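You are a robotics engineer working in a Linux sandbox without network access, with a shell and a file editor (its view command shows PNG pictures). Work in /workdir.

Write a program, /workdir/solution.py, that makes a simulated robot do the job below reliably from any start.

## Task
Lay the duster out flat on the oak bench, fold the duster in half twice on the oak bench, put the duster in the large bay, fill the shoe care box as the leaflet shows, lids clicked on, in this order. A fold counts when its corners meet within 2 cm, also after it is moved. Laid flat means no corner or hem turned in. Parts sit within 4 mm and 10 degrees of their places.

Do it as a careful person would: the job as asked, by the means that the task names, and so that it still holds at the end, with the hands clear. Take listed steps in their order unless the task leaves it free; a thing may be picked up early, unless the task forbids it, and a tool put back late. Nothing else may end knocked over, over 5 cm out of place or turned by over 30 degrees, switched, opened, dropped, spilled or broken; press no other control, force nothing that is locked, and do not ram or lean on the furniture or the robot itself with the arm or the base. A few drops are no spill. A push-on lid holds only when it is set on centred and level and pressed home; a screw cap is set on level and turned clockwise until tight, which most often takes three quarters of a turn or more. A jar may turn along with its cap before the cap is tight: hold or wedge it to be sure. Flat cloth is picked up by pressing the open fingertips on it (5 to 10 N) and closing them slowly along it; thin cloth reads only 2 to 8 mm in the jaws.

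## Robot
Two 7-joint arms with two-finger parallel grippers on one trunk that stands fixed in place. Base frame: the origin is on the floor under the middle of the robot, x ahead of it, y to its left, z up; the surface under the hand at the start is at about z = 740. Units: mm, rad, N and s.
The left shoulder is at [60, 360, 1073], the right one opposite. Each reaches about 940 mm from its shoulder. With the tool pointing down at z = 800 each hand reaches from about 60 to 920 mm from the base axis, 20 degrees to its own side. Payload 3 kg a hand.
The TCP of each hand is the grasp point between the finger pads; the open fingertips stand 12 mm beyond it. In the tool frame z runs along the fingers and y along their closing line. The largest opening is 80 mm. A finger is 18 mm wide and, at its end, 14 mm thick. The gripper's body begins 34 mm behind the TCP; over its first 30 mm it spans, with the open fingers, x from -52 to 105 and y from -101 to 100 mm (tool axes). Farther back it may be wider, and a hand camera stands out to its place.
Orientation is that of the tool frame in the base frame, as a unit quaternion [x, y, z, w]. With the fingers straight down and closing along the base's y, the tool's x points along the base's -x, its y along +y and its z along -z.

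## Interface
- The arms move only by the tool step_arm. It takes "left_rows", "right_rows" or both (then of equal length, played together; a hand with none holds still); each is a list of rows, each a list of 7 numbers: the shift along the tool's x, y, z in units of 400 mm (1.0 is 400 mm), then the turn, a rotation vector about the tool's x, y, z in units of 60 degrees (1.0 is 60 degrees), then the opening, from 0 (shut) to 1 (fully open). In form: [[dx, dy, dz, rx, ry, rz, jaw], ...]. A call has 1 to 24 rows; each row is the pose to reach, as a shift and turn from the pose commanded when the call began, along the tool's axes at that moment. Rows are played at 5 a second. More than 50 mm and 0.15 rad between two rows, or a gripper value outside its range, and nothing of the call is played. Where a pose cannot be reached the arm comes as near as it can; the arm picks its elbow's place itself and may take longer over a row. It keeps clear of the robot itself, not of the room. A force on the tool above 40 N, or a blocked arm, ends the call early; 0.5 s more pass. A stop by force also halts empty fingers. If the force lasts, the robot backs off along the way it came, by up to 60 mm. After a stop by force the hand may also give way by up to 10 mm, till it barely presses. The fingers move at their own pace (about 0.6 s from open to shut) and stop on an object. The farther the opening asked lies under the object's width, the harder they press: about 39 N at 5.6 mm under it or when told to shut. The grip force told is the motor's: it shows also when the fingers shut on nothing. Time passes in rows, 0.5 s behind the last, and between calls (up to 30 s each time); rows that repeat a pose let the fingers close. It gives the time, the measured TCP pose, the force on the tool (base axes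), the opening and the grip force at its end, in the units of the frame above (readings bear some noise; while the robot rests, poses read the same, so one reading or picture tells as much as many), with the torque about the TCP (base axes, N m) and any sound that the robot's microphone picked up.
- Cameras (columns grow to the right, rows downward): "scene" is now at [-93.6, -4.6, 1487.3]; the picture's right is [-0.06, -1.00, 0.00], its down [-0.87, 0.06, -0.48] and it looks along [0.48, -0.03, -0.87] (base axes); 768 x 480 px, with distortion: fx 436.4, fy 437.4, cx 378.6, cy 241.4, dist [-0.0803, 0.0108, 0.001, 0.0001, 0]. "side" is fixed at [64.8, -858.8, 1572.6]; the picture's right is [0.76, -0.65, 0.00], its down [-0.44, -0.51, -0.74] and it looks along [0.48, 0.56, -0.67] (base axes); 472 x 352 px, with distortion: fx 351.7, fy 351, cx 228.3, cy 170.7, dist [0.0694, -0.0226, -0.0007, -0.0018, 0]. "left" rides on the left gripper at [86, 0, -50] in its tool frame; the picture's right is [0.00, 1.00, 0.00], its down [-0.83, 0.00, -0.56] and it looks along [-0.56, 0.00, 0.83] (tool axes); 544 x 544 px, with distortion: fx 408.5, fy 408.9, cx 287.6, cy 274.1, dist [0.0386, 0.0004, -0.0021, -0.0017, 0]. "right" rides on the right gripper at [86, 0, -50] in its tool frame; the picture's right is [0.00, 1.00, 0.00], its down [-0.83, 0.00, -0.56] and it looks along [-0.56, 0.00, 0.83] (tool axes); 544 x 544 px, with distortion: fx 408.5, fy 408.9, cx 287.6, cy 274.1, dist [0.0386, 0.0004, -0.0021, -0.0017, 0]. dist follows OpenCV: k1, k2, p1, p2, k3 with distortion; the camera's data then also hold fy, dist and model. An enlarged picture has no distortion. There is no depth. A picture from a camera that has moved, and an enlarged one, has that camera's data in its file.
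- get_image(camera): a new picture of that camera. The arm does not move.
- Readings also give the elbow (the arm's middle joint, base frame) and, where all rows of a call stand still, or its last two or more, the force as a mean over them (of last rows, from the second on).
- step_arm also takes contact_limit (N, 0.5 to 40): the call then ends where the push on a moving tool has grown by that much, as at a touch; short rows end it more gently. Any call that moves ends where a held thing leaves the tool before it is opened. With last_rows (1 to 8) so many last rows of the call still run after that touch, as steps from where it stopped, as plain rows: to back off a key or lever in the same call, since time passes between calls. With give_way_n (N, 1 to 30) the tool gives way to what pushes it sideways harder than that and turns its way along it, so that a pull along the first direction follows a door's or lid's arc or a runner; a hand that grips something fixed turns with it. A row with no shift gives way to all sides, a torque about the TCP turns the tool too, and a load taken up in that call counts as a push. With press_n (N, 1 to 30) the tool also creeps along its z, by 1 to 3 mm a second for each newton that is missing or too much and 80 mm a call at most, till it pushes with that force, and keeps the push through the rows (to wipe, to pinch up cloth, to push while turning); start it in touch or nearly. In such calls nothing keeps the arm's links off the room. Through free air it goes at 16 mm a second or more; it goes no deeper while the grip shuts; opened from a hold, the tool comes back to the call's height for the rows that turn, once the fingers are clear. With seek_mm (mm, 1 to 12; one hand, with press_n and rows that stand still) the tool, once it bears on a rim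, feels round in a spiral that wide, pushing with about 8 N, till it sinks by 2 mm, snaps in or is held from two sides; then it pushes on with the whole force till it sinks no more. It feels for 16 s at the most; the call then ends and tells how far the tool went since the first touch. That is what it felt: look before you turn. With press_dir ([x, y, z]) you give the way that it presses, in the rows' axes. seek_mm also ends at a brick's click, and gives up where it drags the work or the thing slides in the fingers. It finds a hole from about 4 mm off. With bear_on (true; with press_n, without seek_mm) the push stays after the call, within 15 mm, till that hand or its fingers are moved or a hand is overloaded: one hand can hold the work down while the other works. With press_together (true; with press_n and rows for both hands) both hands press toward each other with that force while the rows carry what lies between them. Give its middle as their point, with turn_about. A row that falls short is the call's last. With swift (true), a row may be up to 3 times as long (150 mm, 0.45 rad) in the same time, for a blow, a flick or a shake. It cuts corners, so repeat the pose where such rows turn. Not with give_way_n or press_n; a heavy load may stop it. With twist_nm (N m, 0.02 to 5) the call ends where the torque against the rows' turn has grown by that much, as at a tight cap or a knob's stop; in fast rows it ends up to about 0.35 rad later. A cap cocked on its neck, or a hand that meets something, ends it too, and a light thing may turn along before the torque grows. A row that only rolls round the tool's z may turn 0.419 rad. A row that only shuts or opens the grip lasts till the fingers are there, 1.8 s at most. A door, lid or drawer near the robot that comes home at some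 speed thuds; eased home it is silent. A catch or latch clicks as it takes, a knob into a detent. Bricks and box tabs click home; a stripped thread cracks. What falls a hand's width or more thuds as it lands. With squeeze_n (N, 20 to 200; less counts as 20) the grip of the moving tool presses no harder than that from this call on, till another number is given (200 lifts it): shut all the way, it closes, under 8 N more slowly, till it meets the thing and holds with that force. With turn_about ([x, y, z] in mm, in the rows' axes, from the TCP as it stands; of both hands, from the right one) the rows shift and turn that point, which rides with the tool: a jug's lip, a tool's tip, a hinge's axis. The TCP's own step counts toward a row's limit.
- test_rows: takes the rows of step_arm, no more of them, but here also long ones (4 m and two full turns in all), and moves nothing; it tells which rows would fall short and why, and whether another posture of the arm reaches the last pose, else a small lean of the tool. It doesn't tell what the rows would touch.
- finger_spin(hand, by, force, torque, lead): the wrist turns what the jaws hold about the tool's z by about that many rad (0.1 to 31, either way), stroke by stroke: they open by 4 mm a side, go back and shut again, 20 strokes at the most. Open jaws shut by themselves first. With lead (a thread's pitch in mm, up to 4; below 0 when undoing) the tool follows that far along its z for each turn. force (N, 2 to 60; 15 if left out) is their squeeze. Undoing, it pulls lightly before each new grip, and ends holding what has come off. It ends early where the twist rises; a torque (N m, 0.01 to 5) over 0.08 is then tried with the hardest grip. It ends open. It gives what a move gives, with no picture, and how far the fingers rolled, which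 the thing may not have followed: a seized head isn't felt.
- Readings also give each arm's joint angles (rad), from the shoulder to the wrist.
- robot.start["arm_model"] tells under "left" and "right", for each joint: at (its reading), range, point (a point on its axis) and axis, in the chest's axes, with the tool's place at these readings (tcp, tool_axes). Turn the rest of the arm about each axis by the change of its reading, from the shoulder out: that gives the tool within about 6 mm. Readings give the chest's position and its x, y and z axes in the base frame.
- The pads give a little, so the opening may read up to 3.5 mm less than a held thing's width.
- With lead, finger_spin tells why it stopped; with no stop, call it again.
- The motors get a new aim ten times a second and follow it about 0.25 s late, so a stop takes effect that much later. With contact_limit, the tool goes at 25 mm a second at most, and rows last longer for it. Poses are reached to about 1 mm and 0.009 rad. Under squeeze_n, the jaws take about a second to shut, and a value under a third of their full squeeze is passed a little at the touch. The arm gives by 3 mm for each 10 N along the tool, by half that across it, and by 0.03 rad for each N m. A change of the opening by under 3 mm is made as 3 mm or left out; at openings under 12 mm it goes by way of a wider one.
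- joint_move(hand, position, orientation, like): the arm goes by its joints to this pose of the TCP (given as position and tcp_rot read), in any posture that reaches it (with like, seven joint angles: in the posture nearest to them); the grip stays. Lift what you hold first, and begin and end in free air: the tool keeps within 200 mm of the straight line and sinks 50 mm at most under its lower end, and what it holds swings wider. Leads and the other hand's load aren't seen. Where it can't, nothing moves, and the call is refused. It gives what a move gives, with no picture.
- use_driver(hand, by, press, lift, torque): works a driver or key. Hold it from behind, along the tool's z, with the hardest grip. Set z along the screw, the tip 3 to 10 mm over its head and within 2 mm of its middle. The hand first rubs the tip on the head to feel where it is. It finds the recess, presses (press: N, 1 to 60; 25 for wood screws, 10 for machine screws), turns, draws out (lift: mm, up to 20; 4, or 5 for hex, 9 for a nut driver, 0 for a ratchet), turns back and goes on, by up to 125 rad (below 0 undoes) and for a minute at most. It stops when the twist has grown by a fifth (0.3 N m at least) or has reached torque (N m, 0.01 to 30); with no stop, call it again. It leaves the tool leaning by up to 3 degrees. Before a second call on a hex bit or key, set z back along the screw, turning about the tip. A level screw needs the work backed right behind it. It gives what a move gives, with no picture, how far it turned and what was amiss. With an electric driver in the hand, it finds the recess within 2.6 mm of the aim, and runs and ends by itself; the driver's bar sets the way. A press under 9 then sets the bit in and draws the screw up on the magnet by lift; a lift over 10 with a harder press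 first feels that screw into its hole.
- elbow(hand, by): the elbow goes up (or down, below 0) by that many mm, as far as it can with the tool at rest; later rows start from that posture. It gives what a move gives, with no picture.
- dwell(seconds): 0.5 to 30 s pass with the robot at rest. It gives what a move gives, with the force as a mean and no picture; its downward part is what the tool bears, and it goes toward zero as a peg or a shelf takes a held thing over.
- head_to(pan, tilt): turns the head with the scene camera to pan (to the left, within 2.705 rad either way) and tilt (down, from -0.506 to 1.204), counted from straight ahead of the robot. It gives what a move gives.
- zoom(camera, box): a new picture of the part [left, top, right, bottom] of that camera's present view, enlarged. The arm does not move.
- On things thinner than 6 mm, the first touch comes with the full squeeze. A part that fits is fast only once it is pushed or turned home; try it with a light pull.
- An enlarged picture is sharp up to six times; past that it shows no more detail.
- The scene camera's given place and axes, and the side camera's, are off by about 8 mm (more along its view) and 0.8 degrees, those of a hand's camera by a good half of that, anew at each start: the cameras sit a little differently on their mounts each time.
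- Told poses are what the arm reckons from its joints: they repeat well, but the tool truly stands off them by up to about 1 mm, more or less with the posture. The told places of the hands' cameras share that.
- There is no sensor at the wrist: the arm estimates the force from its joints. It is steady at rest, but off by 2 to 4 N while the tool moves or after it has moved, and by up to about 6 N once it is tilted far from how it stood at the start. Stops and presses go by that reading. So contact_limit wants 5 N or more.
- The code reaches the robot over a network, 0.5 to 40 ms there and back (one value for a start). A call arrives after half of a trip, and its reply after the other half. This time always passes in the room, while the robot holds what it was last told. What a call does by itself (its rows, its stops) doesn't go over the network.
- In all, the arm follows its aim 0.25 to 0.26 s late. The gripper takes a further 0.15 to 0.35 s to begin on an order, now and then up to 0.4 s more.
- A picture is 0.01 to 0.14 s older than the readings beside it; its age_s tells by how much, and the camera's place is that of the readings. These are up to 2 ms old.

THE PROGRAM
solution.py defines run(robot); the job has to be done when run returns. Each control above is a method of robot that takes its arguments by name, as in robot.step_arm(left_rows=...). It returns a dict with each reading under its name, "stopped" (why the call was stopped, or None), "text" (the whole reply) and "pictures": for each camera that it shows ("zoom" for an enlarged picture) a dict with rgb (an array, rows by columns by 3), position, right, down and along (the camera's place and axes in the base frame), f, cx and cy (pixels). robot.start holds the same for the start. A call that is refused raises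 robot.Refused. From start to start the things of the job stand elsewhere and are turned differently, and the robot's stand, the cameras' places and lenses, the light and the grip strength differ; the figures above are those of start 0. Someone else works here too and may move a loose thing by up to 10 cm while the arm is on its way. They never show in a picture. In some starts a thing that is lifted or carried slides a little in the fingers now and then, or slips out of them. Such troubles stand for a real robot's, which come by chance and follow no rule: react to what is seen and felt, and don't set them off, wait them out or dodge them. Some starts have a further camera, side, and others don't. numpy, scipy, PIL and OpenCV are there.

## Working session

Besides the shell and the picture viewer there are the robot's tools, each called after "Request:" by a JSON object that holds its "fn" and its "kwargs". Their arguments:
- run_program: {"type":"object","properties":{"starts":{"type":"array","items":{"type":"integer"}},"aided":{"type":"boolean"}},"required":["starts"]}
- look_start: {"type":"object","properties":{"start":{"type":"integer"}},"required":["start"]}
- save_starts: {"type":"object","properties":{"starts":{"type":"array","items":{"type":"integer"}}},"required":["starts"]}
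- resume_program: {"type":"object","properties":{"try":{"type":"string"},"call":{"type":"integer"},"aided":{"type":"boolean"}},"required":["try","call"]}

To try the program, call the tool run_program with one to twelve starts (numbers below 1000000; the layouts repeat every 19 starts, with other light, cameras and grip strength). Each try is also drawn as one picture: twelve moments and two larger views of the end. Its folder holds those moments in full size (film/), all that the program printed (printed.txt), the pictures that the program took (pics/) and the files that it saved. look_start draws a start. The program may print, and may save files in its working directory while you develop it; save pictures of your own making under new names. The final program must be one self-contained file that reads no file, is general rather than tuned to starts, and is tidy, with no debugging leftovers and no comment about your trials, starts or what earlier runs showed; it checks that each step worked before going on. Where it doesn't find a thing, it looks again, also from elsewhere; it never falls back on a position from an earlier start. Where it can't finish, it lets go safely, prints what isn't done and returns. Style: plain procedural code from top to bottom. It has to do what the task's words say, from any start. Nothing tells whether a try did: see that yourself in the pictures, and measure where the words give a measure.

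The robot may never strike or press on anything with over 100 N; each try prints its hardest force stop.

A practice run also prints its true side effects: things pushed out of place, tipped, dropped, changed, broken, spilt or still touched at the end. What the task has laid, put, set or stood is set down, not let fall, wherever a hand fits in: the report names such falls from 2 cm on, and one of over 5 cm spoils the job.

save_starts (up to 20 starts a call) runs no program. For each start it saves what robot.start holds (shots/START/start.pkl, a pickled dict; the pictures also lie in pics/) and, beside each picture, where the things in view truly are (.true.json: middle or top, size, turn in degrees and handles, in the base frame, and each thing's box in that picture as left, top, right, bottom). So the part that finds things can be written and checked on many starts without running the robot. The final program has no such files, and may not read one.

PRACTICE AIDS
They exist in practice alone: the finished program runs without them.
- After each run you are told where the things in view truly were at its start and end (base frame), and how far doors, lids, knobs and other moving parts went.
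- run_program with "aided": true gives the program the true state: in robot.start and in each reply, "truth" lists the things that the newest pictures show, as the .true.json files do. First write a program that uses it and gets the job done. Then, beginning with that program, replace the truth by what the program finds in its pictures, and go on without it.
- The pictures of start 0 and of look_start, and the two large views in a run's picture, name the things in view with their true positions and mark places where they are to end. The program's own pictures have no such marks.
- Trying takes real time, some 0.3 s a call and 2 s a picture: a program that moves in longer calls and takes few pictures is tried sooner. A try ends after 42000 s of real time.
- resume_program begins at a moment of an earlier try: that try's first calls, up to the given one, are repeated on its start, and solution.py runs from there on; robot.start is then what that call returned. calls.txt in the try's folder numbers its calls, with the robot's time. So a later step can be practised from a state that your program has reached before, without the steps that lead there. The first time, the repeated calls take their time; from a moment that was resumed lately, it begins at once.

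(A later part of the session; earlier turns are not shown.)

```bash
cd /workdir; cat src/d_work.py
```

```text
# ---------------------------------------------------------------- handling the duster

def has_cloth(hand):
    return now.jaw[hand] == 0 and opening(hand) > 0.6


def carry(ways, step=45.0):
    """A move with cloth in the hands."""
    go(ways, step)
    if any(not has_cloth(hand) or np.linalg.norm(position(hand) - way[-1][0]) > 15 for hand, way in ways.items()):
        raise Stuck('the duster slipped or caught')


def rolled(turn, way, degrees):
    """The rotation with the finger on the side of a bearing lowered."""
    return Rot.from_rotvec(np.radians(degrees) * unit(way + 90)) * turn


def drawn_back(p, turn):
    """The rotation, tipped so that the wrist stays clear of the trunk."""
    return Rot.from_rotvec([0, np.arcsin(np.clip((380 - p[0]) / 210, 0, 0.65)), 0]) * turn


def touch_down(grips, jaw, height):
    travel({hand: [(at(p, BENCH + 60), leaned(hand, p, turn), jaw)] for hand, (p, turn) in grips.items()})
    go({hand: [(at(p, BENCH + height), None, None)] for hand, (p, _) in grips.items()}, step=25)
    if any(position(hand)[2] > BENCH + height + 12 for hand in grips):
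        raise Stuck('something is in the way of the fingers')


def let_fall(hands, jaw, lift=100):
    """Opens the fingers on the bench and draws back."""
    play({hand: [(position(hand) - lift * t * now.turn[hand].apply(UP), now.turn[hand], jaw) for t in (0, 0, 0.2, 0.6, 1)]
          for hand in hands})


def leave_cloth():
    """Lowers what the hands still hold of the duster onto the bench and lets go."""
    for hand in filter(has_cloth, HANDS):
        p = position(hand)
        move(hand, [max(p[0], now.edge + 200), p[1], p[2]], now.turn[hand], step=25)
        move(hand, at(position(hand), BENCH + 30), facing(heading_of(hand)), step=25)
    let_fall(HANDS, 40)


def pinched(hands, least=0.6):
    """Whether all these hands have cloth of a thickness; if not, they let go again."""
    if any(now.reading[hand + '_gripper_force'] < 25 for hand in hands):
        stay(hands, 2, 0, squeeze_n=60)
    note('pinched', [(hand, position(hand), opening(hand)) for hand in hands])
    if all(least < opening(hand) < 14 for hand in hands):
        if rise(hands, 4) or all(map(has_cloth, hands)) and rise(hands, 4):
            return True
    let_fall(hands, 40)
    return False


def pinch(grips, jaw=40, height=16, press=7):
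    """Presses the open fingertips on the cloth and closes them along it."""
    touch_down(grips, jaw, height)
    play({hand: [(position(hand), now.turn[hand], wide) for wide in [jaw] * (height - 13) + [0]] for hand in grips},
         press_n=press, squeeze_n=60)
    return pinched(list(grips))


def work_place():
    """The middle of the far hem of a duster that is spread between the box and the tray."""
    right, left = placed(BOX_RIM[:, :3], now.box)[:, 1].max() + 165, now.tray[:, 1].min() - 190
    x = min(now.edge + 305, max(660, now.edge + 285), now.leaflet[0] - 100)
    return np.array([x, np.clip(40, right, left) if right < left else (right + left) / 2, BENCH])


def raised_tip(hand, first, tip):
    """A tip of the outline in a first picture, found again by a hand's camera and placed at its true height."""
    pic = picture(hand)
    note_keep(hand[0], pic)
    rims = [outline(pic, tip.at, 110), outline(pic, tip.at, 110, strict=True, glare=30)]
    best, least = tip, 12.0
    for other in [other for rim in rims if rim is not None for other in tips(rim)]:
        slopes = [(view['at'] - t.at) / (view['at'][2] - t.at[2]) for view, t in ((first, tip), (pic, other))]
        gap, closing = other.at - tip.at, slopes[0] - slopes[1]
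        height = np.clip(gap @ closing / (closing @ closing + 0.02), 0, 25)
        miss = np.linalg.norm(gap - height * closing)
        if miss < least and abs(wrap(other.inward - tip.inward)) < 40:
            other.at = other.at + height * slopes[1]
            other.inward += wrap(tip.inward - other.inward) / 2
            best, least = other, miss
    note_corner('tip %s %s' % (_fmt([least, best.inward, *best.hems]), _fmt([tip.flaw, tip.inward])), best.at)
    return best


def take_corner(hand, way, across):
    """Pinches the corner that sticks out farthest along a bearing: across its first hem, or else by its point."""
    for deeper in (0, 0, 2, 3):
        pic, rim = look_at_duster()
        found = [tip for tip in tips(rim) if floor_at(tip.at) == 0 and (tip.at - now.leaflet)[0] < -30]
        found = [tip for tip in found if tip.flaw < 6] or found
        if not found:
            break
        tip = max(found, key=lambda tip: tip.at @ unit(way) - 5 * tip.flaw)
        turn = leaned(hand, tip.at, facing(tip.inward + (-45 if across else 90)))
        travel({hand: [(at(tip.at, BENCH + 160), turn, 40)]})
        travel({hand: [(at(tip.at, BENCH + 105), None, None)]})
        tip = raised_tip(hand, pic, tip)
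        if across:
            heading = tip.hems[0] - 8
            if pinch({hand: (tip.at + 14 * unit(heading) + (11 + deeper) * unit(heading + 90), facing(heading))}):
                return
        elif pinch({hand: (tip.at + (11 + deeper) * unit(tip.inward), facing(tip.inward + 90))}):
            return
        park(hand)
    raise Stuck('no corner of the duster could be picked up')


def lay_out(headings):
    """Hangs the duster from two corners, pulls their hem taut and draws it over the bench's edge onto the bench."""
    far, y, _ = work_place()

    def held_at(x, half, z):
        return {hand: (p, drawn_back(p, facing(headings[hand])), None)
                for hand in HANDS for p in [np.array([x, y + SIDE[hand] * half, BENCH + z])]}

    x = now.edge + 130
    carry(together({hand: (position(hand) + 120 * UP, None, None) for hand in HANDS},
                   held_at(x, 92, 355), held_at(x, 107, 355)), 38)
    go(together(held_at(x, 146, 355)), step=10, contact_limit=7)
    half = apart(position('left'), position('right')) / 2 - 3
    note('span', 2 * half + 6)
    way = [(now.edge - 25, 355), (now.edge - 25, 245), (now.edge + 30, 160), (now.edge + 110, 90), (far - 60, 55), (far, 22)]
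    carry(together(*(held_at(x, half, z) for x, z in way)), 32)
    let_fall(HANDS, 36)
    now.duster = np.array([far - 135, y, BENCH])


def smooth_corner(hand, way):
    """Presses down the ridge that a hand has left beneath it in a hem which faces along a bearing."""
    p, out = at(position(hand), BENCH), unit(way)
    go({hand: [(p + 11 * out + z * UP, None, 0) for z in (50, 30)]})
    go({hand: [(p + 5 * out + 24 * UP, None, None), (p + out + 14 * UP, None, None)]}, step=4)
    stay([hand], 3, press_n=6)
    move(hand, p + 110 * UP, jaw=60)


def spread_duster():
    """Lays the duster out flat and gives its outline."""
    for _ in range(4):
        try:
            take_corner('left', -45, across=False)
            p = position('left')
            aside = [p[0] + 30, min(p[1] + 155, now.tray[:, 1].min() + 20), BENCH + 110]
            carry({'left': [(p + 70 * UP, None, None), (np.array(aside), facing(-70), None)]}, 35)
            note('aside', aside[1] - p[1])
            take_corner('right', -105, across=True)
            lay_out({'left': 68, 'right': 65})
            smooth_corner('right', -25)
        except Stuck as trouble:
            print('Trying again:', trouble)
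            leave_cloth()
        park(*HANDS)
        flat = folded_as(DUSTER, DUSTER, 2)
        if flat is not None:
            return flat
    raise Stuck('the duster does not lie flat')


def stroke_out(hand, other, p, way):
    """Strokes the curl that a grip at p has left in the hem flat toward a bearing, while the other hand pins both layers."""
    ahead, inward = unit(way), way - 90 * SIDE[hand]
    pin = p + 152 * unit(inward) - 55 * ahead
    ways = {other: [(at(position(other), BENCH + 65), None, None), (at(pin, BENCH + 65), facing(inward + 180, 10), 60)]}
    if apart(position(hand), p) > 60:
        ways[hand] = [(at(position(hand), BENCH + 65), None, None), (at(p - 2 * ahead, BENCH + 65), facing(inward), 36)]
    travel(ways)
    go({one: [(at(way[-1][0], BENCH + 19), None, None)] for one, way in ways.items()}, step=25)
    stay([other], 4, press_n=8, bear_on=True)
    note('pin', other, position(other)[2], force(other)[2])
    if has_cloth(hand):
        stay([hand], 2, 36)
    move(hand, at(p + 54 * ahead - 3 * unit(inward), BENCH + 18), step=10)
    stay([hand], 4, press_n=7)


def take_near_hem(flat):
    """Pinches the two near corners across their hem; gives the outline as it was and the bearing of the far hem."""
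    for deeper in (0, 1, 2):
        near_right, _, _, near_left = flat.corners
        way = bearing(near_left - near_right) - 90
        corners, inward = {'left': near_left, 'right': near_right}, {hand: way - 90 * SIDE[hand] for hand in HANDS}
        turns = {hand: facing(inward[hand], -(10 + 7 * deeper) * (apart(p, SHOULDER[hand]) < 300)) for hand, p in corners.items()}
        try:
            travel({hand: [(at(p + 25 * unit(way), BENCH + 140), turns[hand], 40)] for hand, p in corners.items()})
            corners = {hand: corner_seen(hand, p, (way, inward[hand])) for hand, p in corners.items()}
            grips = {hand: (p + (12 + deeper) * unit(way) + 15 * unit(inward[hand]), turns[hand])
                     for hand, p in corners.items() if p is not None}
            if len(grips) == 2 and pinch(grips):
                return flat, way, bearing(corners['left'] - corners['right'])
        except Stuck as trouble:
            print('Trying again:', trouble)
            rise(HANDS, 60)
        park(*HANDS)
        flat = folded_as(DUSTER, DUSTER, 4) or flat
    raise Stuck("the duster's hem could not be picked up")


def fold_forward(flat):
    """Folds the near half onto the far one and gives the strip's outline."""
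    flat, way, near_hem = take_near_hem(flat)
    start, ahead = {hand: position(hand) for hand in HANDS}, unit(way)
    half = apart(*start.values()) / 2 + 1.5

    def arc(corners, shares):
        # A lower layer that has begun to swing round goes on doing so while the upper one comes down.
        middle, across = (corners['left'] + corners['right']) / 2, bearing(corners['left'] - corners['right'])
        swing = np.clip(across - near_hem, -2, 1)
        across += 0.8 * swing - 0.3
        note('swing', swing)
        ends = {hand: middle + (SIDE[hand] * half + 2.2 * swing - 2) * unit(across) - 26 * unit(across - 90) for hand in HANDS}
        return {hand: [(at(start[hand] * (1 - t) + end * t, BENCH + 15 + 6 * t + 105 * abs(np.sin(np.pi * t)) ** 0.9),
                        facing(way - 90 * SIDE[hand]) if t > 0.3 else None, None) for t in shares] for hand, end in ends.items()}

    # The pinch has drawn the whole duster nearer, so its far corners are looked at again on the way.
    corners = {'left': flat.corners[2] - 17 * ahead, 'right': flat.corners[1] - 17 * ahead}
    carry(arc(corners, np.arange(1, 14) / 16))
    seen = {hand: corner_seen(hand, p, (way + 180, way - 90 * SIDE[hand]), 3, 35) for hand, p in corners.items()}
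    shifts = {hand: p - corners[hand] for hand, p in seen.items() if p is not None and apart(p, corners[hand]) < 25}
    note('guess', shifts)
    carry(arc({hand: p + shifts.get(hand, sum(shifts.values())) for hand, p in corners.items()}, np.arange(14, 17) / 16))

    # The left hand keeps the top layer in place until the right one pins it.
    grips = {hand: position(hand) for hand in HANDS}
    stay(['right'], 3, 36)
    note_fold('open', 'left', grips['left']); note_fold('open', 'right', grips['right'])
    stroke_out('left', 'right', grips['left'], way)
    stroke_out('right', 'left', grips['right'], way)
    park(*HANDS)
    now.duster = now.duster + 55 * ahead
    strip = folded_as(DUSTER / 2 - 2, DUSTER, 5)
    if strip is None:
        raise Stuck('the first fold is not even')
    return strip


def slide_duster(shape, goal, heading, turn):
    """Slides and turns the folded duster on the bench under the right hand's fingertips."""
    travel({'right': [(at(shape.middle, BENCH + 110), facing(heading), 80)]})
    move('right', at(shape.middle, BENCH + 23), step=30)
    stay(['right'], 5, press_n=7)
    note('slide from', position('right')[2], force('right')[2], turn)
    p, rows = position('right'), min(20, int(max(abs(turn) / 6, apart(shape.middle, goal) / 18)) + 2)
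    play({'right': [(p + at(goal - shape.middle, 0) * t, facing(heading + turn * min(1, t / 0.85)), 80)
                    for t in np.linspace(0, 1, rows + 1)]}, press_n=7)
    rise(['right'], 70)
    park('right')
    now.duster = goal


def turn_strip(strip):
    """Turns the strip so that it points away from the robot, with its fold on the left, where both hands have room."""
    off, heading, goal = strip.yaw + 90, 175, work_place() - [125, 0, 0]
    for _ in range(4):
        slide_duster(strip, goal, heading, -off)
        strip = folded_as(DUSTER, DUSTER / 2 - 2, 5)
        if strip is None:
            raise Stuck('the first fold has come apart')
        off, heading, goal[1] = strip.yaw, strip.yaw + 90, max(goal[1], -75)
        if abs(off) < 8 and abs(strip.middle[0] - goal[0]) < 40 and abs(strip.middle[1] - goal[1]) < 15 + 25 * (goal[1] > -50):
            break
    return strip


def before_edge():
    """How far ahead a hand stands whose cloth is to hang clear of the bench, as far as the trunk leaves it room."""
    return max(now.edge - 42, 220)


def gather(openings):
    """Takes the pressing fingers of hands through these openings."""
    play({hand: [(position(hand), now.turn[hand], jaw) for jaw in jaws] for hand, jaws in openings.items()},
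         press_n=8, squeeze_n=60)


def clamp(hand, height):
    """Raises the nearly closed fingers along a pleat and shuts them on it."""
    move(hand, at(position(hand), BENCH + height), None, max(13, opening(hand)))
    stay([hand], 3, 0, squeeze_n=60)


def fold_middle(strip):
    """Lifts the strip by its middle, so that its halves hang together, and draws them over the bench's edge onto it."""
    note('M', 'true-est', (np.mean(true_things('duster')[0]['own_corners'], 0) - strip.middle)[0])
    way, width = strip.yaw, strip.sides[1::2].mean()
    half, pitch = 52.5, 10
    middle = strip.middle + (width / 2 - 19.5 - half) * unit(way - 90)
    grips = {hand: (middle + half * unit(way + 90 * SIDE[hand]), facing(way - 90 * SIDE[hand], pitch)) for hand in HANDS}
    touch_down(grips, 80, 19)

    # The fingers raise a tall pleat while they press, and shut on it only when they are off the bench.
    # The left hand goes first and lifts its pleat, so that both layers rise together under the right one.
    stay(HANDS, 6, press_n=8)
    note('pressing', [(position(hand)[2], force(hand)[2]) for hand in HANDS])
    gather({'left': (80, 13), 'right': (80, 48)})
    clamp('left', 28)
    move('left', at(position('left'), BENCH + 60), step=12)
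    note_keep('r', picture('right'))
    gather({'right': (48, 48, 13)})
    clamp('right', 31)
    if not pinched(HANDS):
        raise Stuck("the duster's middle could not be picked up")
    half = apart(position('left'), position('right')) / 2
    x, y, _ = (position('left') + position('right')) / 2

    def held_at(x, y, z, way=0.0, hands=HANDS):
        return {hand: (p, drawn_back(p, facing(way - 90 * SIDE[hand], pitch)), None)
                for hand in hands for p in [at([x, y, 0] + half * unit(way + 90 * SIDE[hand]), BENCH + z)]}

    lane = max(y, -75)
    carry(together(held_at(x, y, 90, way), held_at(x, y, 175, way), held_at(before_edge(), lane, 175)), 25)
    note_hand('right', 'hang'); note([opening(hand) for hand in HANDS])
    way = ((before_edge() - now.edge, 95), (0, 78), (60, 65), (140, 45), (170, 21))
    carry(together(*(held_at(now.edge + x, lane, z) for x, z in way)), 18)
    note_spread('right', 'landed')
    stay(HANDS, 2, 15)
    go({hand: [(position(hand) + [0, half + 4, 0], None, None)] for hand in HANDS}, step=14)
    stay(['right'], 2, 0, squeeze_n=60)
    note('regrip', opening('right'))
    go({'left': [(position('left') + [0, 60, 80], None, 80)]})
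    park('left')
    now.duster = at(position('right') - [50, 0, 0], BENCH)
    let_fall(['right'], 30)
    park('right')
    return square_up(packet_seen(180))


def square_up(packet):
    """Hangs the folded duster from its fold and draws it onto the bench once more, which pulls the slack out of its layers."""
    if take_by_fold(packet, [(20, 18.5)], least=2.6):
        p, back = position('right'), before_edge() - now.edge
        way = [(at(p, BENCH + z), facing(packet.yaw - 90), None) for z in (90, 175)]

        # It comes down with a drift toward its first fold, so that the lowest corner is stroked outward, not under.
        for x, y, z in ((back, 0, 175), (back, 0, 95), (0, 0, 78), (60, 4, 65), (160, 29, 45), (220, 32, 22)):
            q = np.array([now.edge + x, p[1] + y, BENCH + z])
            way.append((q, drawn_back(q, facing(90)), None))
        go({'right': way}, 22)
        note_spread('right', 'squared'); note('held', opening('right'))
        now.duster = at(position('right') - [60, 0, 0], BENCH)
        let_fall(['right'], 30)
        park('right')
    return packet_seen(180)


def fold_twice(flat):
    """Folds the flat duster in four and gives its outline; after a mishap it is laid out flat again."""
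    for _ in range(2):
        try:
            return fold_middle(turn_strip(fold_forward(flat)))
        except Stuck as trouble:
            print('Trying again:', trouble)
            leave_cloth()
            park(*HANDS)
            flat = spread_duster()
    return fold_middle(turn_strip(fold_forward(flat)))


def packet_seen(yaw):
    packet = folded_as(DUSTER / 2, DUSTER / 2 + 2, 8, yaw)
    if packet is None:
        raise Stuck('the duster does not lie folded in four')
    return packet


def beside_bay(packet, distance):
    """Slides the folded duster to a distance from the bay's middle, its fold toward it; gives its outline there."""
    for _ in range(4):
        bay, yaw = placed(BAY, now.box)[0], now.box[3] + 90
        way = next((way for way in yaw + np.arange(20) if (bay + distance * unit(way))[0] + 76 * np.abs(unit(way)).sum()
                    < now.leaflet[0] - 12), yaw + 20)
        if apart(packet.middle, bay + distance * unit(way)) < 14 and abs(way - packet.yaw) < 7:
            break
        slide_duster(packet, bay + distance * unit(way), 25 - (way - packet.yaw) / 2, way - packet.yaw)
        packet = packet_seen(way)
    return packet


def take_by_fold(packet, tries, least=0.6):
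    """Pinches the crest of the second fold: the inner finger stays on the cloth while the outer one comes to it.

    Each try gives how far inside the crest that finger stands, and the hand's height. The outer layer alone reads 2 mm.
    """
    crest, way = (packet.corners[0] + packet.corners[3]) / 2, packet.yaw
    for inner, height in tries:
        travel({'right': [(at(crest, BENCH + 120), facing(way - 90), 30)]})
        pic = picture('right')
        note_keep('r', pic); note('try', inner, _cloth())
        rim = outline(pic, crest, 110, 8, strict=True)
        line = None if rim is None else hem(rim, crest, way + 90, -45, 45, 30)
        if line is None:
            break
        note('spine', crossing(line, (crest, unit(way))) - crest, bearing(line[1]) - way - 90)
        crest, steps = crossing(line, (crest, unit(way))), np.linspace(inner + 8, 13, 4)
        grip = crest + (inner - steps[0] / 2) * unit(way), rolled(facing(way - 90), way + 180, 98 / steps[0])
        touch_down({'right': grip}, steps[0], height)
        p = position('right')
        note('on crest', p[2], force('right')[2])
        rows = [(p + (steps[0] - shift) / 2 * unit(way), now.turn['right'], jaw)
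                for shift, jaw in zip(np.repeat(steps, 2)[1:], np.repeat(steps, 2)[2:])]
        play({'right': rows + [(p + (steps[0] - 6) / 2 * unit(way), now.turn['right'], 13)]}, squeeze_n=60)
        stay(['right'], 2, 0, squeeze_n=60)
        if pinched(['right'], least):
            note_hand('right', 'crest')
            return True
    park('right')
    return False


def draw_into_bay(packet):
    """Draws the folded duster, held by its fold, over the wall of the large bay and lays it inside."""
    def over_bay(y, z, share):
        way = now.box[3] + 90 + share * (packet.yaw - now.box[3] - 90)
        return at(placed(BAY, now.box)[0] + y * unit(way), BENCH + z), facing(way - 90), None

    go({'right': [(at(position('right') - 10 * unit(packet.yaw), BENCH + 50), facing(packet.yaw - 90), None),
                  over_bay(105, 75, 1)]}, 22)
    if has_cloth('right') and place_seen(picture('right'), now.box) is None:
        box, score = spot_bay(close_up(now.box, 260))
        now.box = box if score > 0.28 and apart(box, now.box) > 10 else now.box
        note('box moved', box, score)
    if has_cloth('right'):
        go({'right': [over_bay(*point) for point in ((104, 75, 1), (50, 75, 1), (5, 57, 0.7), (-46, 41, 0.3), (-66, 29, 0))]}, 22)
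    note('drawn', opening('right'), from_box(position('right')) - BAY)
    let_fall(['right'], 30)
    park('right')


def stow_duster(packet):
    """Puts the folded duster in the large bay."""
    for _ in range(4):
        packet = beside_bay(packet, 222)
        if take_by_fold(packet, [(20, 18.5), (20, 17.5), (24, 17)]):
            draw_into_bay(packet)
            _dev.yaw = now.box[3] + 90
            find_box()
            if duster_in_bay():
                return
        packet = packet_seen(packet.yaw)
    raise Stuck('the duster does not go into the bay')
```

```bash
cd /workdir; for s in 2021 2022 2027; do echo == $s; ls runs/087_start$s; cat runs/087_start$s/printed.txt; ls runs/087_start$s/pics | grep -c png; done; head -c 1500 runs/087_start2027/calls.txt; wc -l runs/087_start2027/calls.txt
```

```text
== 2021
calls.txt
film
film.png
pics
printed.txt
solution.py
All done.
122
== 2022
calls.txt
film
film.png
pics
printed.txt
solution.py
All done.
152
== 2027
calls.txt
film
film.png
pics
printed.txt
solution.py
Stopped: the black dauber does not go into its place
Not done: the black dauber
186
1 1.8 s step_arm
2 2.9 s head_to
3 2.9 s get_image
4 3.0 s zoom
5 3.0 s zoom
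6 9.5 s step_arm
7 9.5 s get_image
8 9.5 s get_image
9 12.8 s step_arm
10 12.8 s get_image
11 12.8 s get_image
12 13.9 s step_arm
13 13.9 s get_image
14 14.0 s get_image
15 16.5 s step_arm
16 16.5 s get_image
17 16.5 s get_image
18 19.1 s step_arm
19 19.1 s get_image
20 19.1 s get_image
21 20.2 s step_arm
22 20.2 s get_image
23 20.2 s get_image
24 32.5 s step_arm
25 34.1 s joint_move
26 34.8 s get_image
27 35.2 s zoom
28 40.8 s zoom
29 44.8 s step_arm
30 45.7 s step_arm
31 45.7 s get_image
32 46.8 s step_arm
33 47.7 s step_arm
34 49.4 s step_arm
35 50.1 s step_arm
36 52.8 s step_arm
37 52.8 s zoom
38 56.2 s step_arm
39 57.1 s step_arm
40 57.1 s get_image
41 59.1 s step_arm
42 60.0 s step_arm
43 61.9 s step_arm
44 62.6 s step_arm
45 67.8 s step_arm
46 69.6 s step_arm
47 74.9 s step_arm
48 75.6 s step_arm
49 78.1 s step_arm
50 79.2 s step_arm
51 80.9 s step_arm
52 82.0 s step_arm
53 83.3 s step_arm
54 86.5 s step_arm
55 86.5 s get_image
56 86.7 s zoom
57 86.9 s zoom
58 91.1 s step_arm
59 91.1 s get_image
60 91.2 s get_image
61 92.2 s step_arm
62 93.1 s step_arm
63 95.2 s step_arm
64 95.9 s step_arm
65 99.0 s step_arm
66 99.0 s get_image
67 99.1 s get_image
68 100.3 s step_arm
69 101.8 s step_arm
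70 103.1 s step_arm
71 104.0 s step_arm
72 105.3 s step_arm
73 106.8 s step_arm
74 108.6 s step_arm
75 109.9 s step_arm
76 111.6 s step_arm
77 112.5 s step_arm
78 113.8 s step_arm
79 115.5 s step_arm
80 116.8 s599 runs/087_start2027/calls.txt
```

```bash
cd /workdir; cat src/e_parts.py; cat src/f_run.py
```

```text
# ---------------------------------------------------------------- handling the parts

def obstacles(but):
    """Points on the leaflet, the rims of the tray and the box, the tops of all parts but one, and where a finger was stopped."""
    points = [now.tray + share * (now.tray.mean(0) - now.tray) + 2 * UP for share in (0, 0.03)]
    points += [placed(BOX_RIM[:, :3], now.box), *now.bumps]
    points += [stroke((z / 2, -212, z), (z / 2, 212, z), 60)[:, :3] + now.leaflet for z in range(10, 200, 15)]
    for name, pose in [*now.parts.items(), *((name, home(name)) for name in now.stowed)]:
        if name != but:
            rim = frame(-60, 60, -19, 19, 0, 20) if name[0] == 'brush' else ring(PARTS[name[0]].width / 2 + 0.5, 0)
            points.append(placed(rim[:, :3], pose))
    return np.vstack(points)


def clearance(p, turn, jaw, points):
    """How far the fingers and the gripper's body stay from points on the tops of things."""
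    x, y, z = turn.inv().apply(points - p).T
    blocks = ((-9, 9, jaw / 2, jaw / 2 + 14, 12), (-11, 11, jaw / 2, jaw / 2 + 22, -10), (-52, 105, 0, 101, -34))
    return min(np.max([x0 - x, x - x1, y0 - abs(y), abs(y) - y1, z - z1], axis=0).min() for x0, x1, y0, y1, z1 in blocks)


def grip_point(kind, pose, shift):
    return pose[:3] + shift * unit(pose[3]) + (12 - PARTS[kind].depth) * UP


def free_grip(hand, name, pose, pitches=(0,)):
    """A heading, a pitch, a shift along the part and an opening with which a hand has room to hold a part at this pose."""
    kind, points = name[0], obstacles(name)
    least = float(np.degrees(np.arcsin(np.clip((apart(pose, SHOULDER[hand]) - 765) / 200, 0, 0.55))))
    best = bearing(pose[:3] - SHOULDER[hand]) if least > 0 else 25.0 * (hand == 'right')
    if PARTS[kind].period:
        shifts = (0, -10, 10, -20, 20) if kind == 'brush' else (0,)
        best, options = 50, [(wrap(pose[3] + turn), 0, shift) for turn in (0, 180) for shift in shifts]
    else:
        options = [(best + turn, pitch, 0) for pitch in np.maximum(pitches, least)
                   for turn in range(-75, 76, 5) if abs(turn) <= 35 or pitch < 5]

    def room(grip):
        return clearance(grip_point(kind, pose, grip[2]), facing(*grip[:2]), grip[3], points)

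    def merit(grip):
        return min(room(grip), 12) + 0.1 * min(room(grip), 25) - 0.01 * abs(grip[0] - best) - 0.1 * (grip[1] + abs(grip[2]))

    wide, narrow = (max(((*option, jaw) for option in options), key=merit) for jaw in (PARTS[kind].jaw, PARTS[kind].width + 6))
    note('grip', hand, name, wide, room(wide), narrow, room(narrow))
    return wide if room(wide) > min(2, room(narrow) - 1) else narrow


def part_seen(pic, kind, pose, reach, least, rise=0):
    """A part's pose in a hand camera's picture, or None if it is not near the guess."""
    pose = np.r_[pose[:3], bearing(pose[:3] - pic['at']) if kind == 'dauber' else pose[3]]
    found, score = fit(pic, edges_of(kind, pic, pose), pose, (reach, reach, rise, min(6, PARTS[kind].period)))
    note('seen', kind, reach, rise, 'score', score, 'moved', found - pose, truth(kind, found))
    if score < least + 0.05 or np.abs(found - pose)[:3].max() > 6 or kind[0] == 'f': note_keep('q', dict(pic, guess=pose, kind=kind))
    return found if score > least else None


def at_true_height(pic, kind, pose, eye):
    """A part that was seen from one place, put at the height at which it also fits a hand camera's picture."""
    guesses = [at_height(eye, pose, pose[2] + rise) for rise in range(-12, 25, 3)]
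    merits = []
    for guess in guesses:
        guess[3] = bearing(guess[:3] - pic['at']) if kind == 'dauber' else guess[3]
        found, score = fit(pic, edges_of(kind, pic, guess), guess, (5, 5, 0, min(6, PARTS[kind].period)))
        merits.append(score - 0.02 * apart(found, guess) + 0.06 * (guess[2] == pose[2]))
    note('heights', pose[2], np.round(merits, 2))
    return guesses[int(np.argmax(merits))]


def place_seen(pic, pose):
    """Where a hand camera's picture shows a place in the box, or None if the box is not where it was."""
    edges = box_edges()
    edges = edges[in_view(pic, placed(edges[:, :3], now.box), 10)] - [*from_box(pose[:3])[:2], 0, 0, 0, 0]
    if len(edges) < 20:
        return None
    found, score = fit(pic, edges, [*pose[:2], BENCH, now.box[3]], (5, 5, 0, 2))
    note('place', len(edges), 'score', score, 'moved', found - [*pose[:2], BENCH, now.box[3]], truth_box(pose, found))
    if score < 0.3: note_keep('b', dict(pic, box=now.box))
    return np.r_[found[:2], pose[2], pose[3] + found[3] - now.box[3]] if score > 0.22 else None


def holds(hand, kind):
    return now.jaw[hand] == 0 and abs(opening(hand) - PARTS[kind].width) < 3.5


def let_go(hand, jaw):
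    stay([hand], 3, jaw)
    go({hand: [(position(hand) + 25 * UP, None, None), (position(hand) + 85 * UP, None, None)]}, step=30)


def relay():
    """The place on the bench where one hand stands a part for the other."""
    return at([min(600, now.leaflet[0] - 140), work_place()[1]], BENCH)


def grasp(hand, kind, pose, p, jaw):
    """Lowers the open fingers to p and shuts them; gives the middle of the part's top in the tool's frame, or None."""
    move(hand, p, contact_limit=9)
    if position(hand)[2] < p[2] + PARTS[kind].depth / 3:
        stay([hand], 3, 0, squeeze_n=60)
    else:
        now.bumps += list(position(hand) + rotation(hand).apply([[0, side * (jaw / 2 + 7), 12] for side in (1, -1)]))
    note('gripped', opening(hand), position(hand) - p)
    if holds(hand, kind):
        now.bumps = []
        return rotation(hand).inv().apply(pose[:3] - position(hand))
    let_go(hand, jaw)
    return None


def hover(hand, p, turn, jaw):
    travel({hand: [(at(position(hand), max(position(hand)[2], BENCH + 170)), None, None), (at(p, BENCH + 200), turn, jaw)]})
    travel({hand: [(p + 85 * UP, None, None)]})


def pick(hand, name, heading, pitch, shift, jaw):
    """Finds a part with a hand's camera and grasps it; gives None if it was not there."""
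    kind, pose = name[0], now.parts[name]
    part = PARTS[kind]

    def turned(pose):
        return leaned(hand, pose[:3], facing(wrap(pose[3], heading, 180), pitch)) if part.period else facing(heading, pitch)

    hover(hand, grip_point(kind, pose, shift), turned(pose), jaw)
    pic = picture(hand)
    if name in now.seen_from:
        pose = at_true_height(pic, kind, pose, now.seen_from.pop(name))
    pose = part_seen(pic, kind, pose, 10, 0.38)
    if pose is None:
        return None
    now.parts[name], p = pose, grip_point(kind, pose, shift)
    if move(hand, p + (part.depth + 6) * UP, turned(pose), step=25) and part_seen(picture(hand), kind, pose, 4, 0.22) is not None:
        return grasp(hand, kind, pose, p, jaw)
    let_go(hand, jaw)
    return None


def bring(hand, name, offset, places, turn):
    """Carries a part low over the bench by way of these places; tells whether it is still held."""
    part, yaw = PARTS[name[0]], now.parts[name][3] - heading_of(hand)
    way = [(at(p, BENCH + part.carried) - turn.apply(offset), turn, None) for p in places]
    note_drop(hand, name, way)
    go({hand: [(at(position(hand), way[0][0][2]), None, None)] + way}, step=35)
    if holds(hand, name[0]) and np.linalg.norm(position(hand) - way[-1][0]) > 10:
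        travel({hand: [way[-1]]})
    top = position(hand) + rotation(hand).apply(offset)
    now.parts[name] = np.r_[at(top, BENCH + floor_at(top) + part.height), yaw + heading_of(hand)]
    if not holds(hand, name[0]): note('LOST', name, top, opening(hand))
    return holds(hand, name[0])


def put_down(hand, p, jaw):
    """Lowers a hand to p, or till its part bears on the bench, and takes it away empty."""
    move(hand, p + 14 * UP)
    move(hand, p - 1.5 * UP, step=2.5, contact_limit=6)
    note('set down', position(hand) - p, force(hand), opening(hand))
    let_go(hand, jaw)
    park(hand)


def set_down(hand, name, offset, turn):
    """Sets a held part on the bench where both hands reach it; tells whether that worked."""
    part = PARTS[name[0]]
    if not holds(hand, name[0]) or not bring(hand, name, offset, [relay()], turn):
        stay([hand], 1, part.jaw)
        return False
    put_down(hand, now.parts[name][:3] - rotation(hand).apply(offset), part.width + 16)
    return True


def nearer_hand(name):
    """The right hand if a part stands within its easy reach, or else the hand whose shoulder is nearer."""
    p = now.parts[name]
    return 'right' if p[1] < 0 or p[1] < relay()[1] + 120 and apart(p, SHOULDER['right']) < 765 else 'left'


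def stand_up(colour):
    """Lays a fallen dauber with its stem to the right, grips it aslant and stands it up; tells whether that worked."""
    name = ('fallen dauber', colour)
    hand = nearer_hand(name)
    offset = pick(hand, name, *free_grip(hand, name, now.parts[name]))
    if offset is None or not set_down(hand, name, offset, facing(heading_of(hand) + 90 - now.parts[name][3])):
        return False
    if pick('right', name, now.parts[name][3], -40, 0, PARTS[name[0]].jaw) is None:
        return False
    p = at(position('right'), BENCH + 76)
    travel({'right': [(p, None, None), (p + 30 * UP, facing(heading_of('right'), 45), None)]})
    if not holds('right', 'dauber'):
        stay(['right'], 1, 42)
        return False
    put_down('right', p, 42)
    del now.parts[name]
    now.parts['dauber', colour] = np.r_[at(p, BENCH + PARTS['dauber'].height), 0]
    return True


def lay_down(name):
    """Takes a tin or a lid from the wall on which it leans and lays it on the bench; tells whether that worked."""
    lean = next(other for other in now.parts if (other[0].split()[-1], other[1]) == name)
    hand, pose = nearer_hand(lean), now.parts[lean]
    heading, _, _, jaw = free_grip(hand, lean, pose)
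    p = grip_point(lean[0], pose, 0)
    hover(hand, p, leaned(hand, p, facing(heading)), jaw)
    move(hand, p + 35 * UP)
    offset = grasp(hand, lean[0], pose, p, jaw)
    if offset is None or not set_down(hand, lean, offset, now.turn[hand]):
        return False
    now.parts[name] = np.r_[at(now.parts.pop(lean), BENCH + PARTS[name[0]].height), 0]
    find_part(name, [pose for other, pose in now.parts.items() if other != name])
    return True


def lowered(p):
    """Lowers the right hand to p as far as it goes freely, and gives the height that is left."""
    move('right', at(p, position('right')[2]))
    move('right', p - 1.5 * UP, step=3, contact_limit=10)
    note('lowered', position('right') - p, force('right'))
    return position('right')[2] - p[2]


def pushed_home(kind, p):
    """Takes the right hand with a part to p, feeling for the recess or pressing a lid on; tells whether it sits."""
    gap = lowered(p)
    if kind == 'lid':
        if 'snap' not in now.reading['text'] and gap < 8:
            stay(['right'], 6, press_n=30)
        if 'snap' not in now.reading['text'] and gap < 8:
            move('right', position('right') - 4 * UP, step=1)
        note('pressed', position('right') - p, force('right'))
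        return 'snap' in now.reading['text']
    if kind == 'brush':
        # First the bristles have to get past the trough's rim, then the back between its ends.
        past_rim = (0, 1.5), (0, -1.5), (-4, 0), (4, 0), (0, 3), (0, -3), (-4, 2), (-4, -2), (4, 2), (4, -2)
        for most, shifts in ((9, past_rim), (3, ((2.5, 0), (-2.5, 0), (5, 0), (-5, 0)))):
            for along, across in shifts:
                if gap > most:
                    rise(['right'], 5)
                    gap = lowered(placed([along, across, 0], [*p, heading_of('right')])[0])
            p = at(position('right'), p[2])
    elif gap > 3:
        stay(['right'], 3, press_n=9, seek_mm=4, press_dir=rotation('right').inv().apply(-UP).tolist())
        note('sought', position('right') - p, force('right'))
        gap = position('right')[2] - p[2]
        gap = lowered(at(position('right'), p[2])) if gap > 1 else gap
    return gap < 3


def out_of_place(names):
    """Those of some parts that do not show in their places in the box."""
    park(*HANDS)
    find_box()
    for pic in views(now.box, 200):
        note_keep('e', pic)
        names = [name for name in names if part_seen(pic, name[0], home(name), 3, 0.25) is None]
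        if not names:
            break
    return names


def seat(name, offset, heading, pitch):
    """Puts the part that the right hand has gripped in its place in the box; tells whether it sits there."""
    kind, goal = name[0], home(name)
    before = goal[:3] - 60 * unit(now.box[3])

    # The hand stops a little beyond the place, so that its camera sees both the part and the place.
    if not bring('right', name, offset, [before, goal[:3] + 35 * (pitch < 15) * unit(heading)], facing(heading, pitch)):
        return False
    pic = picture('right')
    goal = place_seen(pic, goal)

    # A round part is centred between the fingers, so where it shows there tells how far the camera errs sideways.
    if kind in ('tin', 'lid'):
        held = part_seen(pic, kind, np.r_[position('right') + rotation('right').apply(offset), 0], 4, 0.4, 3)
        now.sideways += [] if held is None else [rotation('right').inv().apply(held[:3] - position('right'))[1]]
    if goal is not None:
        turn = facing(goal[3] if kind == 'brush' else heading, pitch)
        p = goal[:3] - turn.apply([offset[0], np.median(now.sideways or [0]), offset[2]])
        move('right', at(p, position('right')[2]), turn)
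        note_aim(name, offset)
        if pushed_home(kind, p):
            let_go('right', PARTS[kind].width + (5 if kind in ('tin', 'lid') else 10))
            now.parts[name] = goal
            return part_seen(picture('right'), kind, goal, 4, 0.28) is not None or not out_of_place([name])
    if holds('right', kind):
        bring('right', name, offset, [before], now.turn['right'])
    return False


def pass_on(hand, name):
    """Takes a part from where it stands to the relay, or with the right hand into the box; tells whether that worked."""
    heading, pitch = now.box[3] + (90 if name[0] == 'brush' else 36), 0
    if hand == 'right' and name[0] == 'dauber':
        heading, pitch = free_grip(hand, name, home(name), (0, 10, 20, 30))[:2]
    grip = free_grip(hand, name, now.parts[name], [pitch])
    offset = pick(hand, name, *grip)
    if offset is None:
        return False

    # A part that lay on something uneven, or far off, may sit askew in the fingers.
    pose = now.parts[name]
    level = abs(pose[2] - BENCH - floor_at(pose) - PARTS[name[0]].height) < 2 and apart(pose, SHOULDER[hand]) < 784
    if hand == 'left' or grip[1] != pitch or not level:
        return set_down(hand, name, offset, now.turn[hand])
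    if not seat(name, offset, heading, pitch):
        set_down(hand, name, offset, now.turn[hand])
        return False
    del now.parts[name]
    now.stowed.append(name)
    park(hand)
    return True


def stand_clear():
    """Lowers what a hand still holds till it bears on something, lets go and takes the hands away."""
    for hand in HANDS:
        if now.jaw[hand] == 0 and opening(hand) > 0.6:
            move(hand, at(position(hand), BENCH + 25), step=5, contact_limit=8)
        stay([hand], 3, min(80, opening(hand) + 16))
    for hand in HANDS:
        move(hand, at(position(hand), max(position(hand)[2], BENCH + 200)))
        move(hand, [520, 380 * SIDE[hand], BENCH + 340], facing(0))


def fill(name):
    """Gets a part into the box: the left hand brings it over from the tray, the right one takes it on."""
    for attempt in range(12):
        try:
            if name in now.parts and nearer_hand(name) == 'right':
                find_box()
            if name in now.parts:
                worked = pass_on(nearer_hand(name), name)
            else:
                worked = stand_up(name[1]) if name[0] == 'dauber' else lay_down(name)
        except Stuck as trouble:
            print('Trying again:', trouble)
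            stand_clear()
            worked = False
        if name in now.stowed:
            return
        if not worked:
            look_around([name] * (attempt % 3 == 2))
    raise Stuck('the %s %s does not go into its place' % name[::-1])


# ---------------------------------------------------------------- the job

def get_bearings():
    for pan, tilt in ((0.0, 0.9), (0.08, 0.85), (-0.08, 0.95)):
        now.mount = {camera: np.zeros(6) for camera in (*HANDS, 'scene')}
        try:
            return survey(pan, tilt)
        except Stuck as trouble:
            print('Looking again:', trouble)
            last = trouble
    raise last


def run(robot):
    now.robot, now.reading, now.leaflet, now.stowed, now.sideways, now.bumps = robot, robot.start, None, [], [], []
    now.turn, now.jaw = {hand: rotation(hand) for hand in HANDS}, {hand: opening(hand) for hand in HANDS}
    names = [(kind, colour) for kind in ('tin', 'lid') for colour in COLOURS]
    names += [('brush', 'brown'), ('dauber', 'cream'), ('dauber', 'black')]
    left_to_do = ['laying the duster flat', 'folding it', 'putting it in the bay'] + ['the %s %s' % name[::-1] for name in names]
    try:
        get_bearings()
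        note('edge', now.edge, now.leaflet, work_place(), 'VARIANT', variant()); note_save()
        flat = spread_duster()
        left_to_do.pop(0); note_save()
        packet = fold_twice(flat)
        left_to_do.pop(0); note_save()
        stow_duster(packet)
        left_to_do.pop(0); note_save()
        for name in names:
            note('=====', name)
            fill(name)
            left_to_do.pop(0); note_save()
        left_to_do += ['the %s %s' % name[::-1] for name in out_of_place(names[3:])]
        left_to_do += [] if duster_in_bay() else ['putting the duster in the bay']
    except (Stuck, robot.Refused) as trouble:
        print('Stopped:', trouble)
    stand_clear()
    print('Not done: ' + ', '.join(left_to_do) if left_to_do else 'All done.')
```

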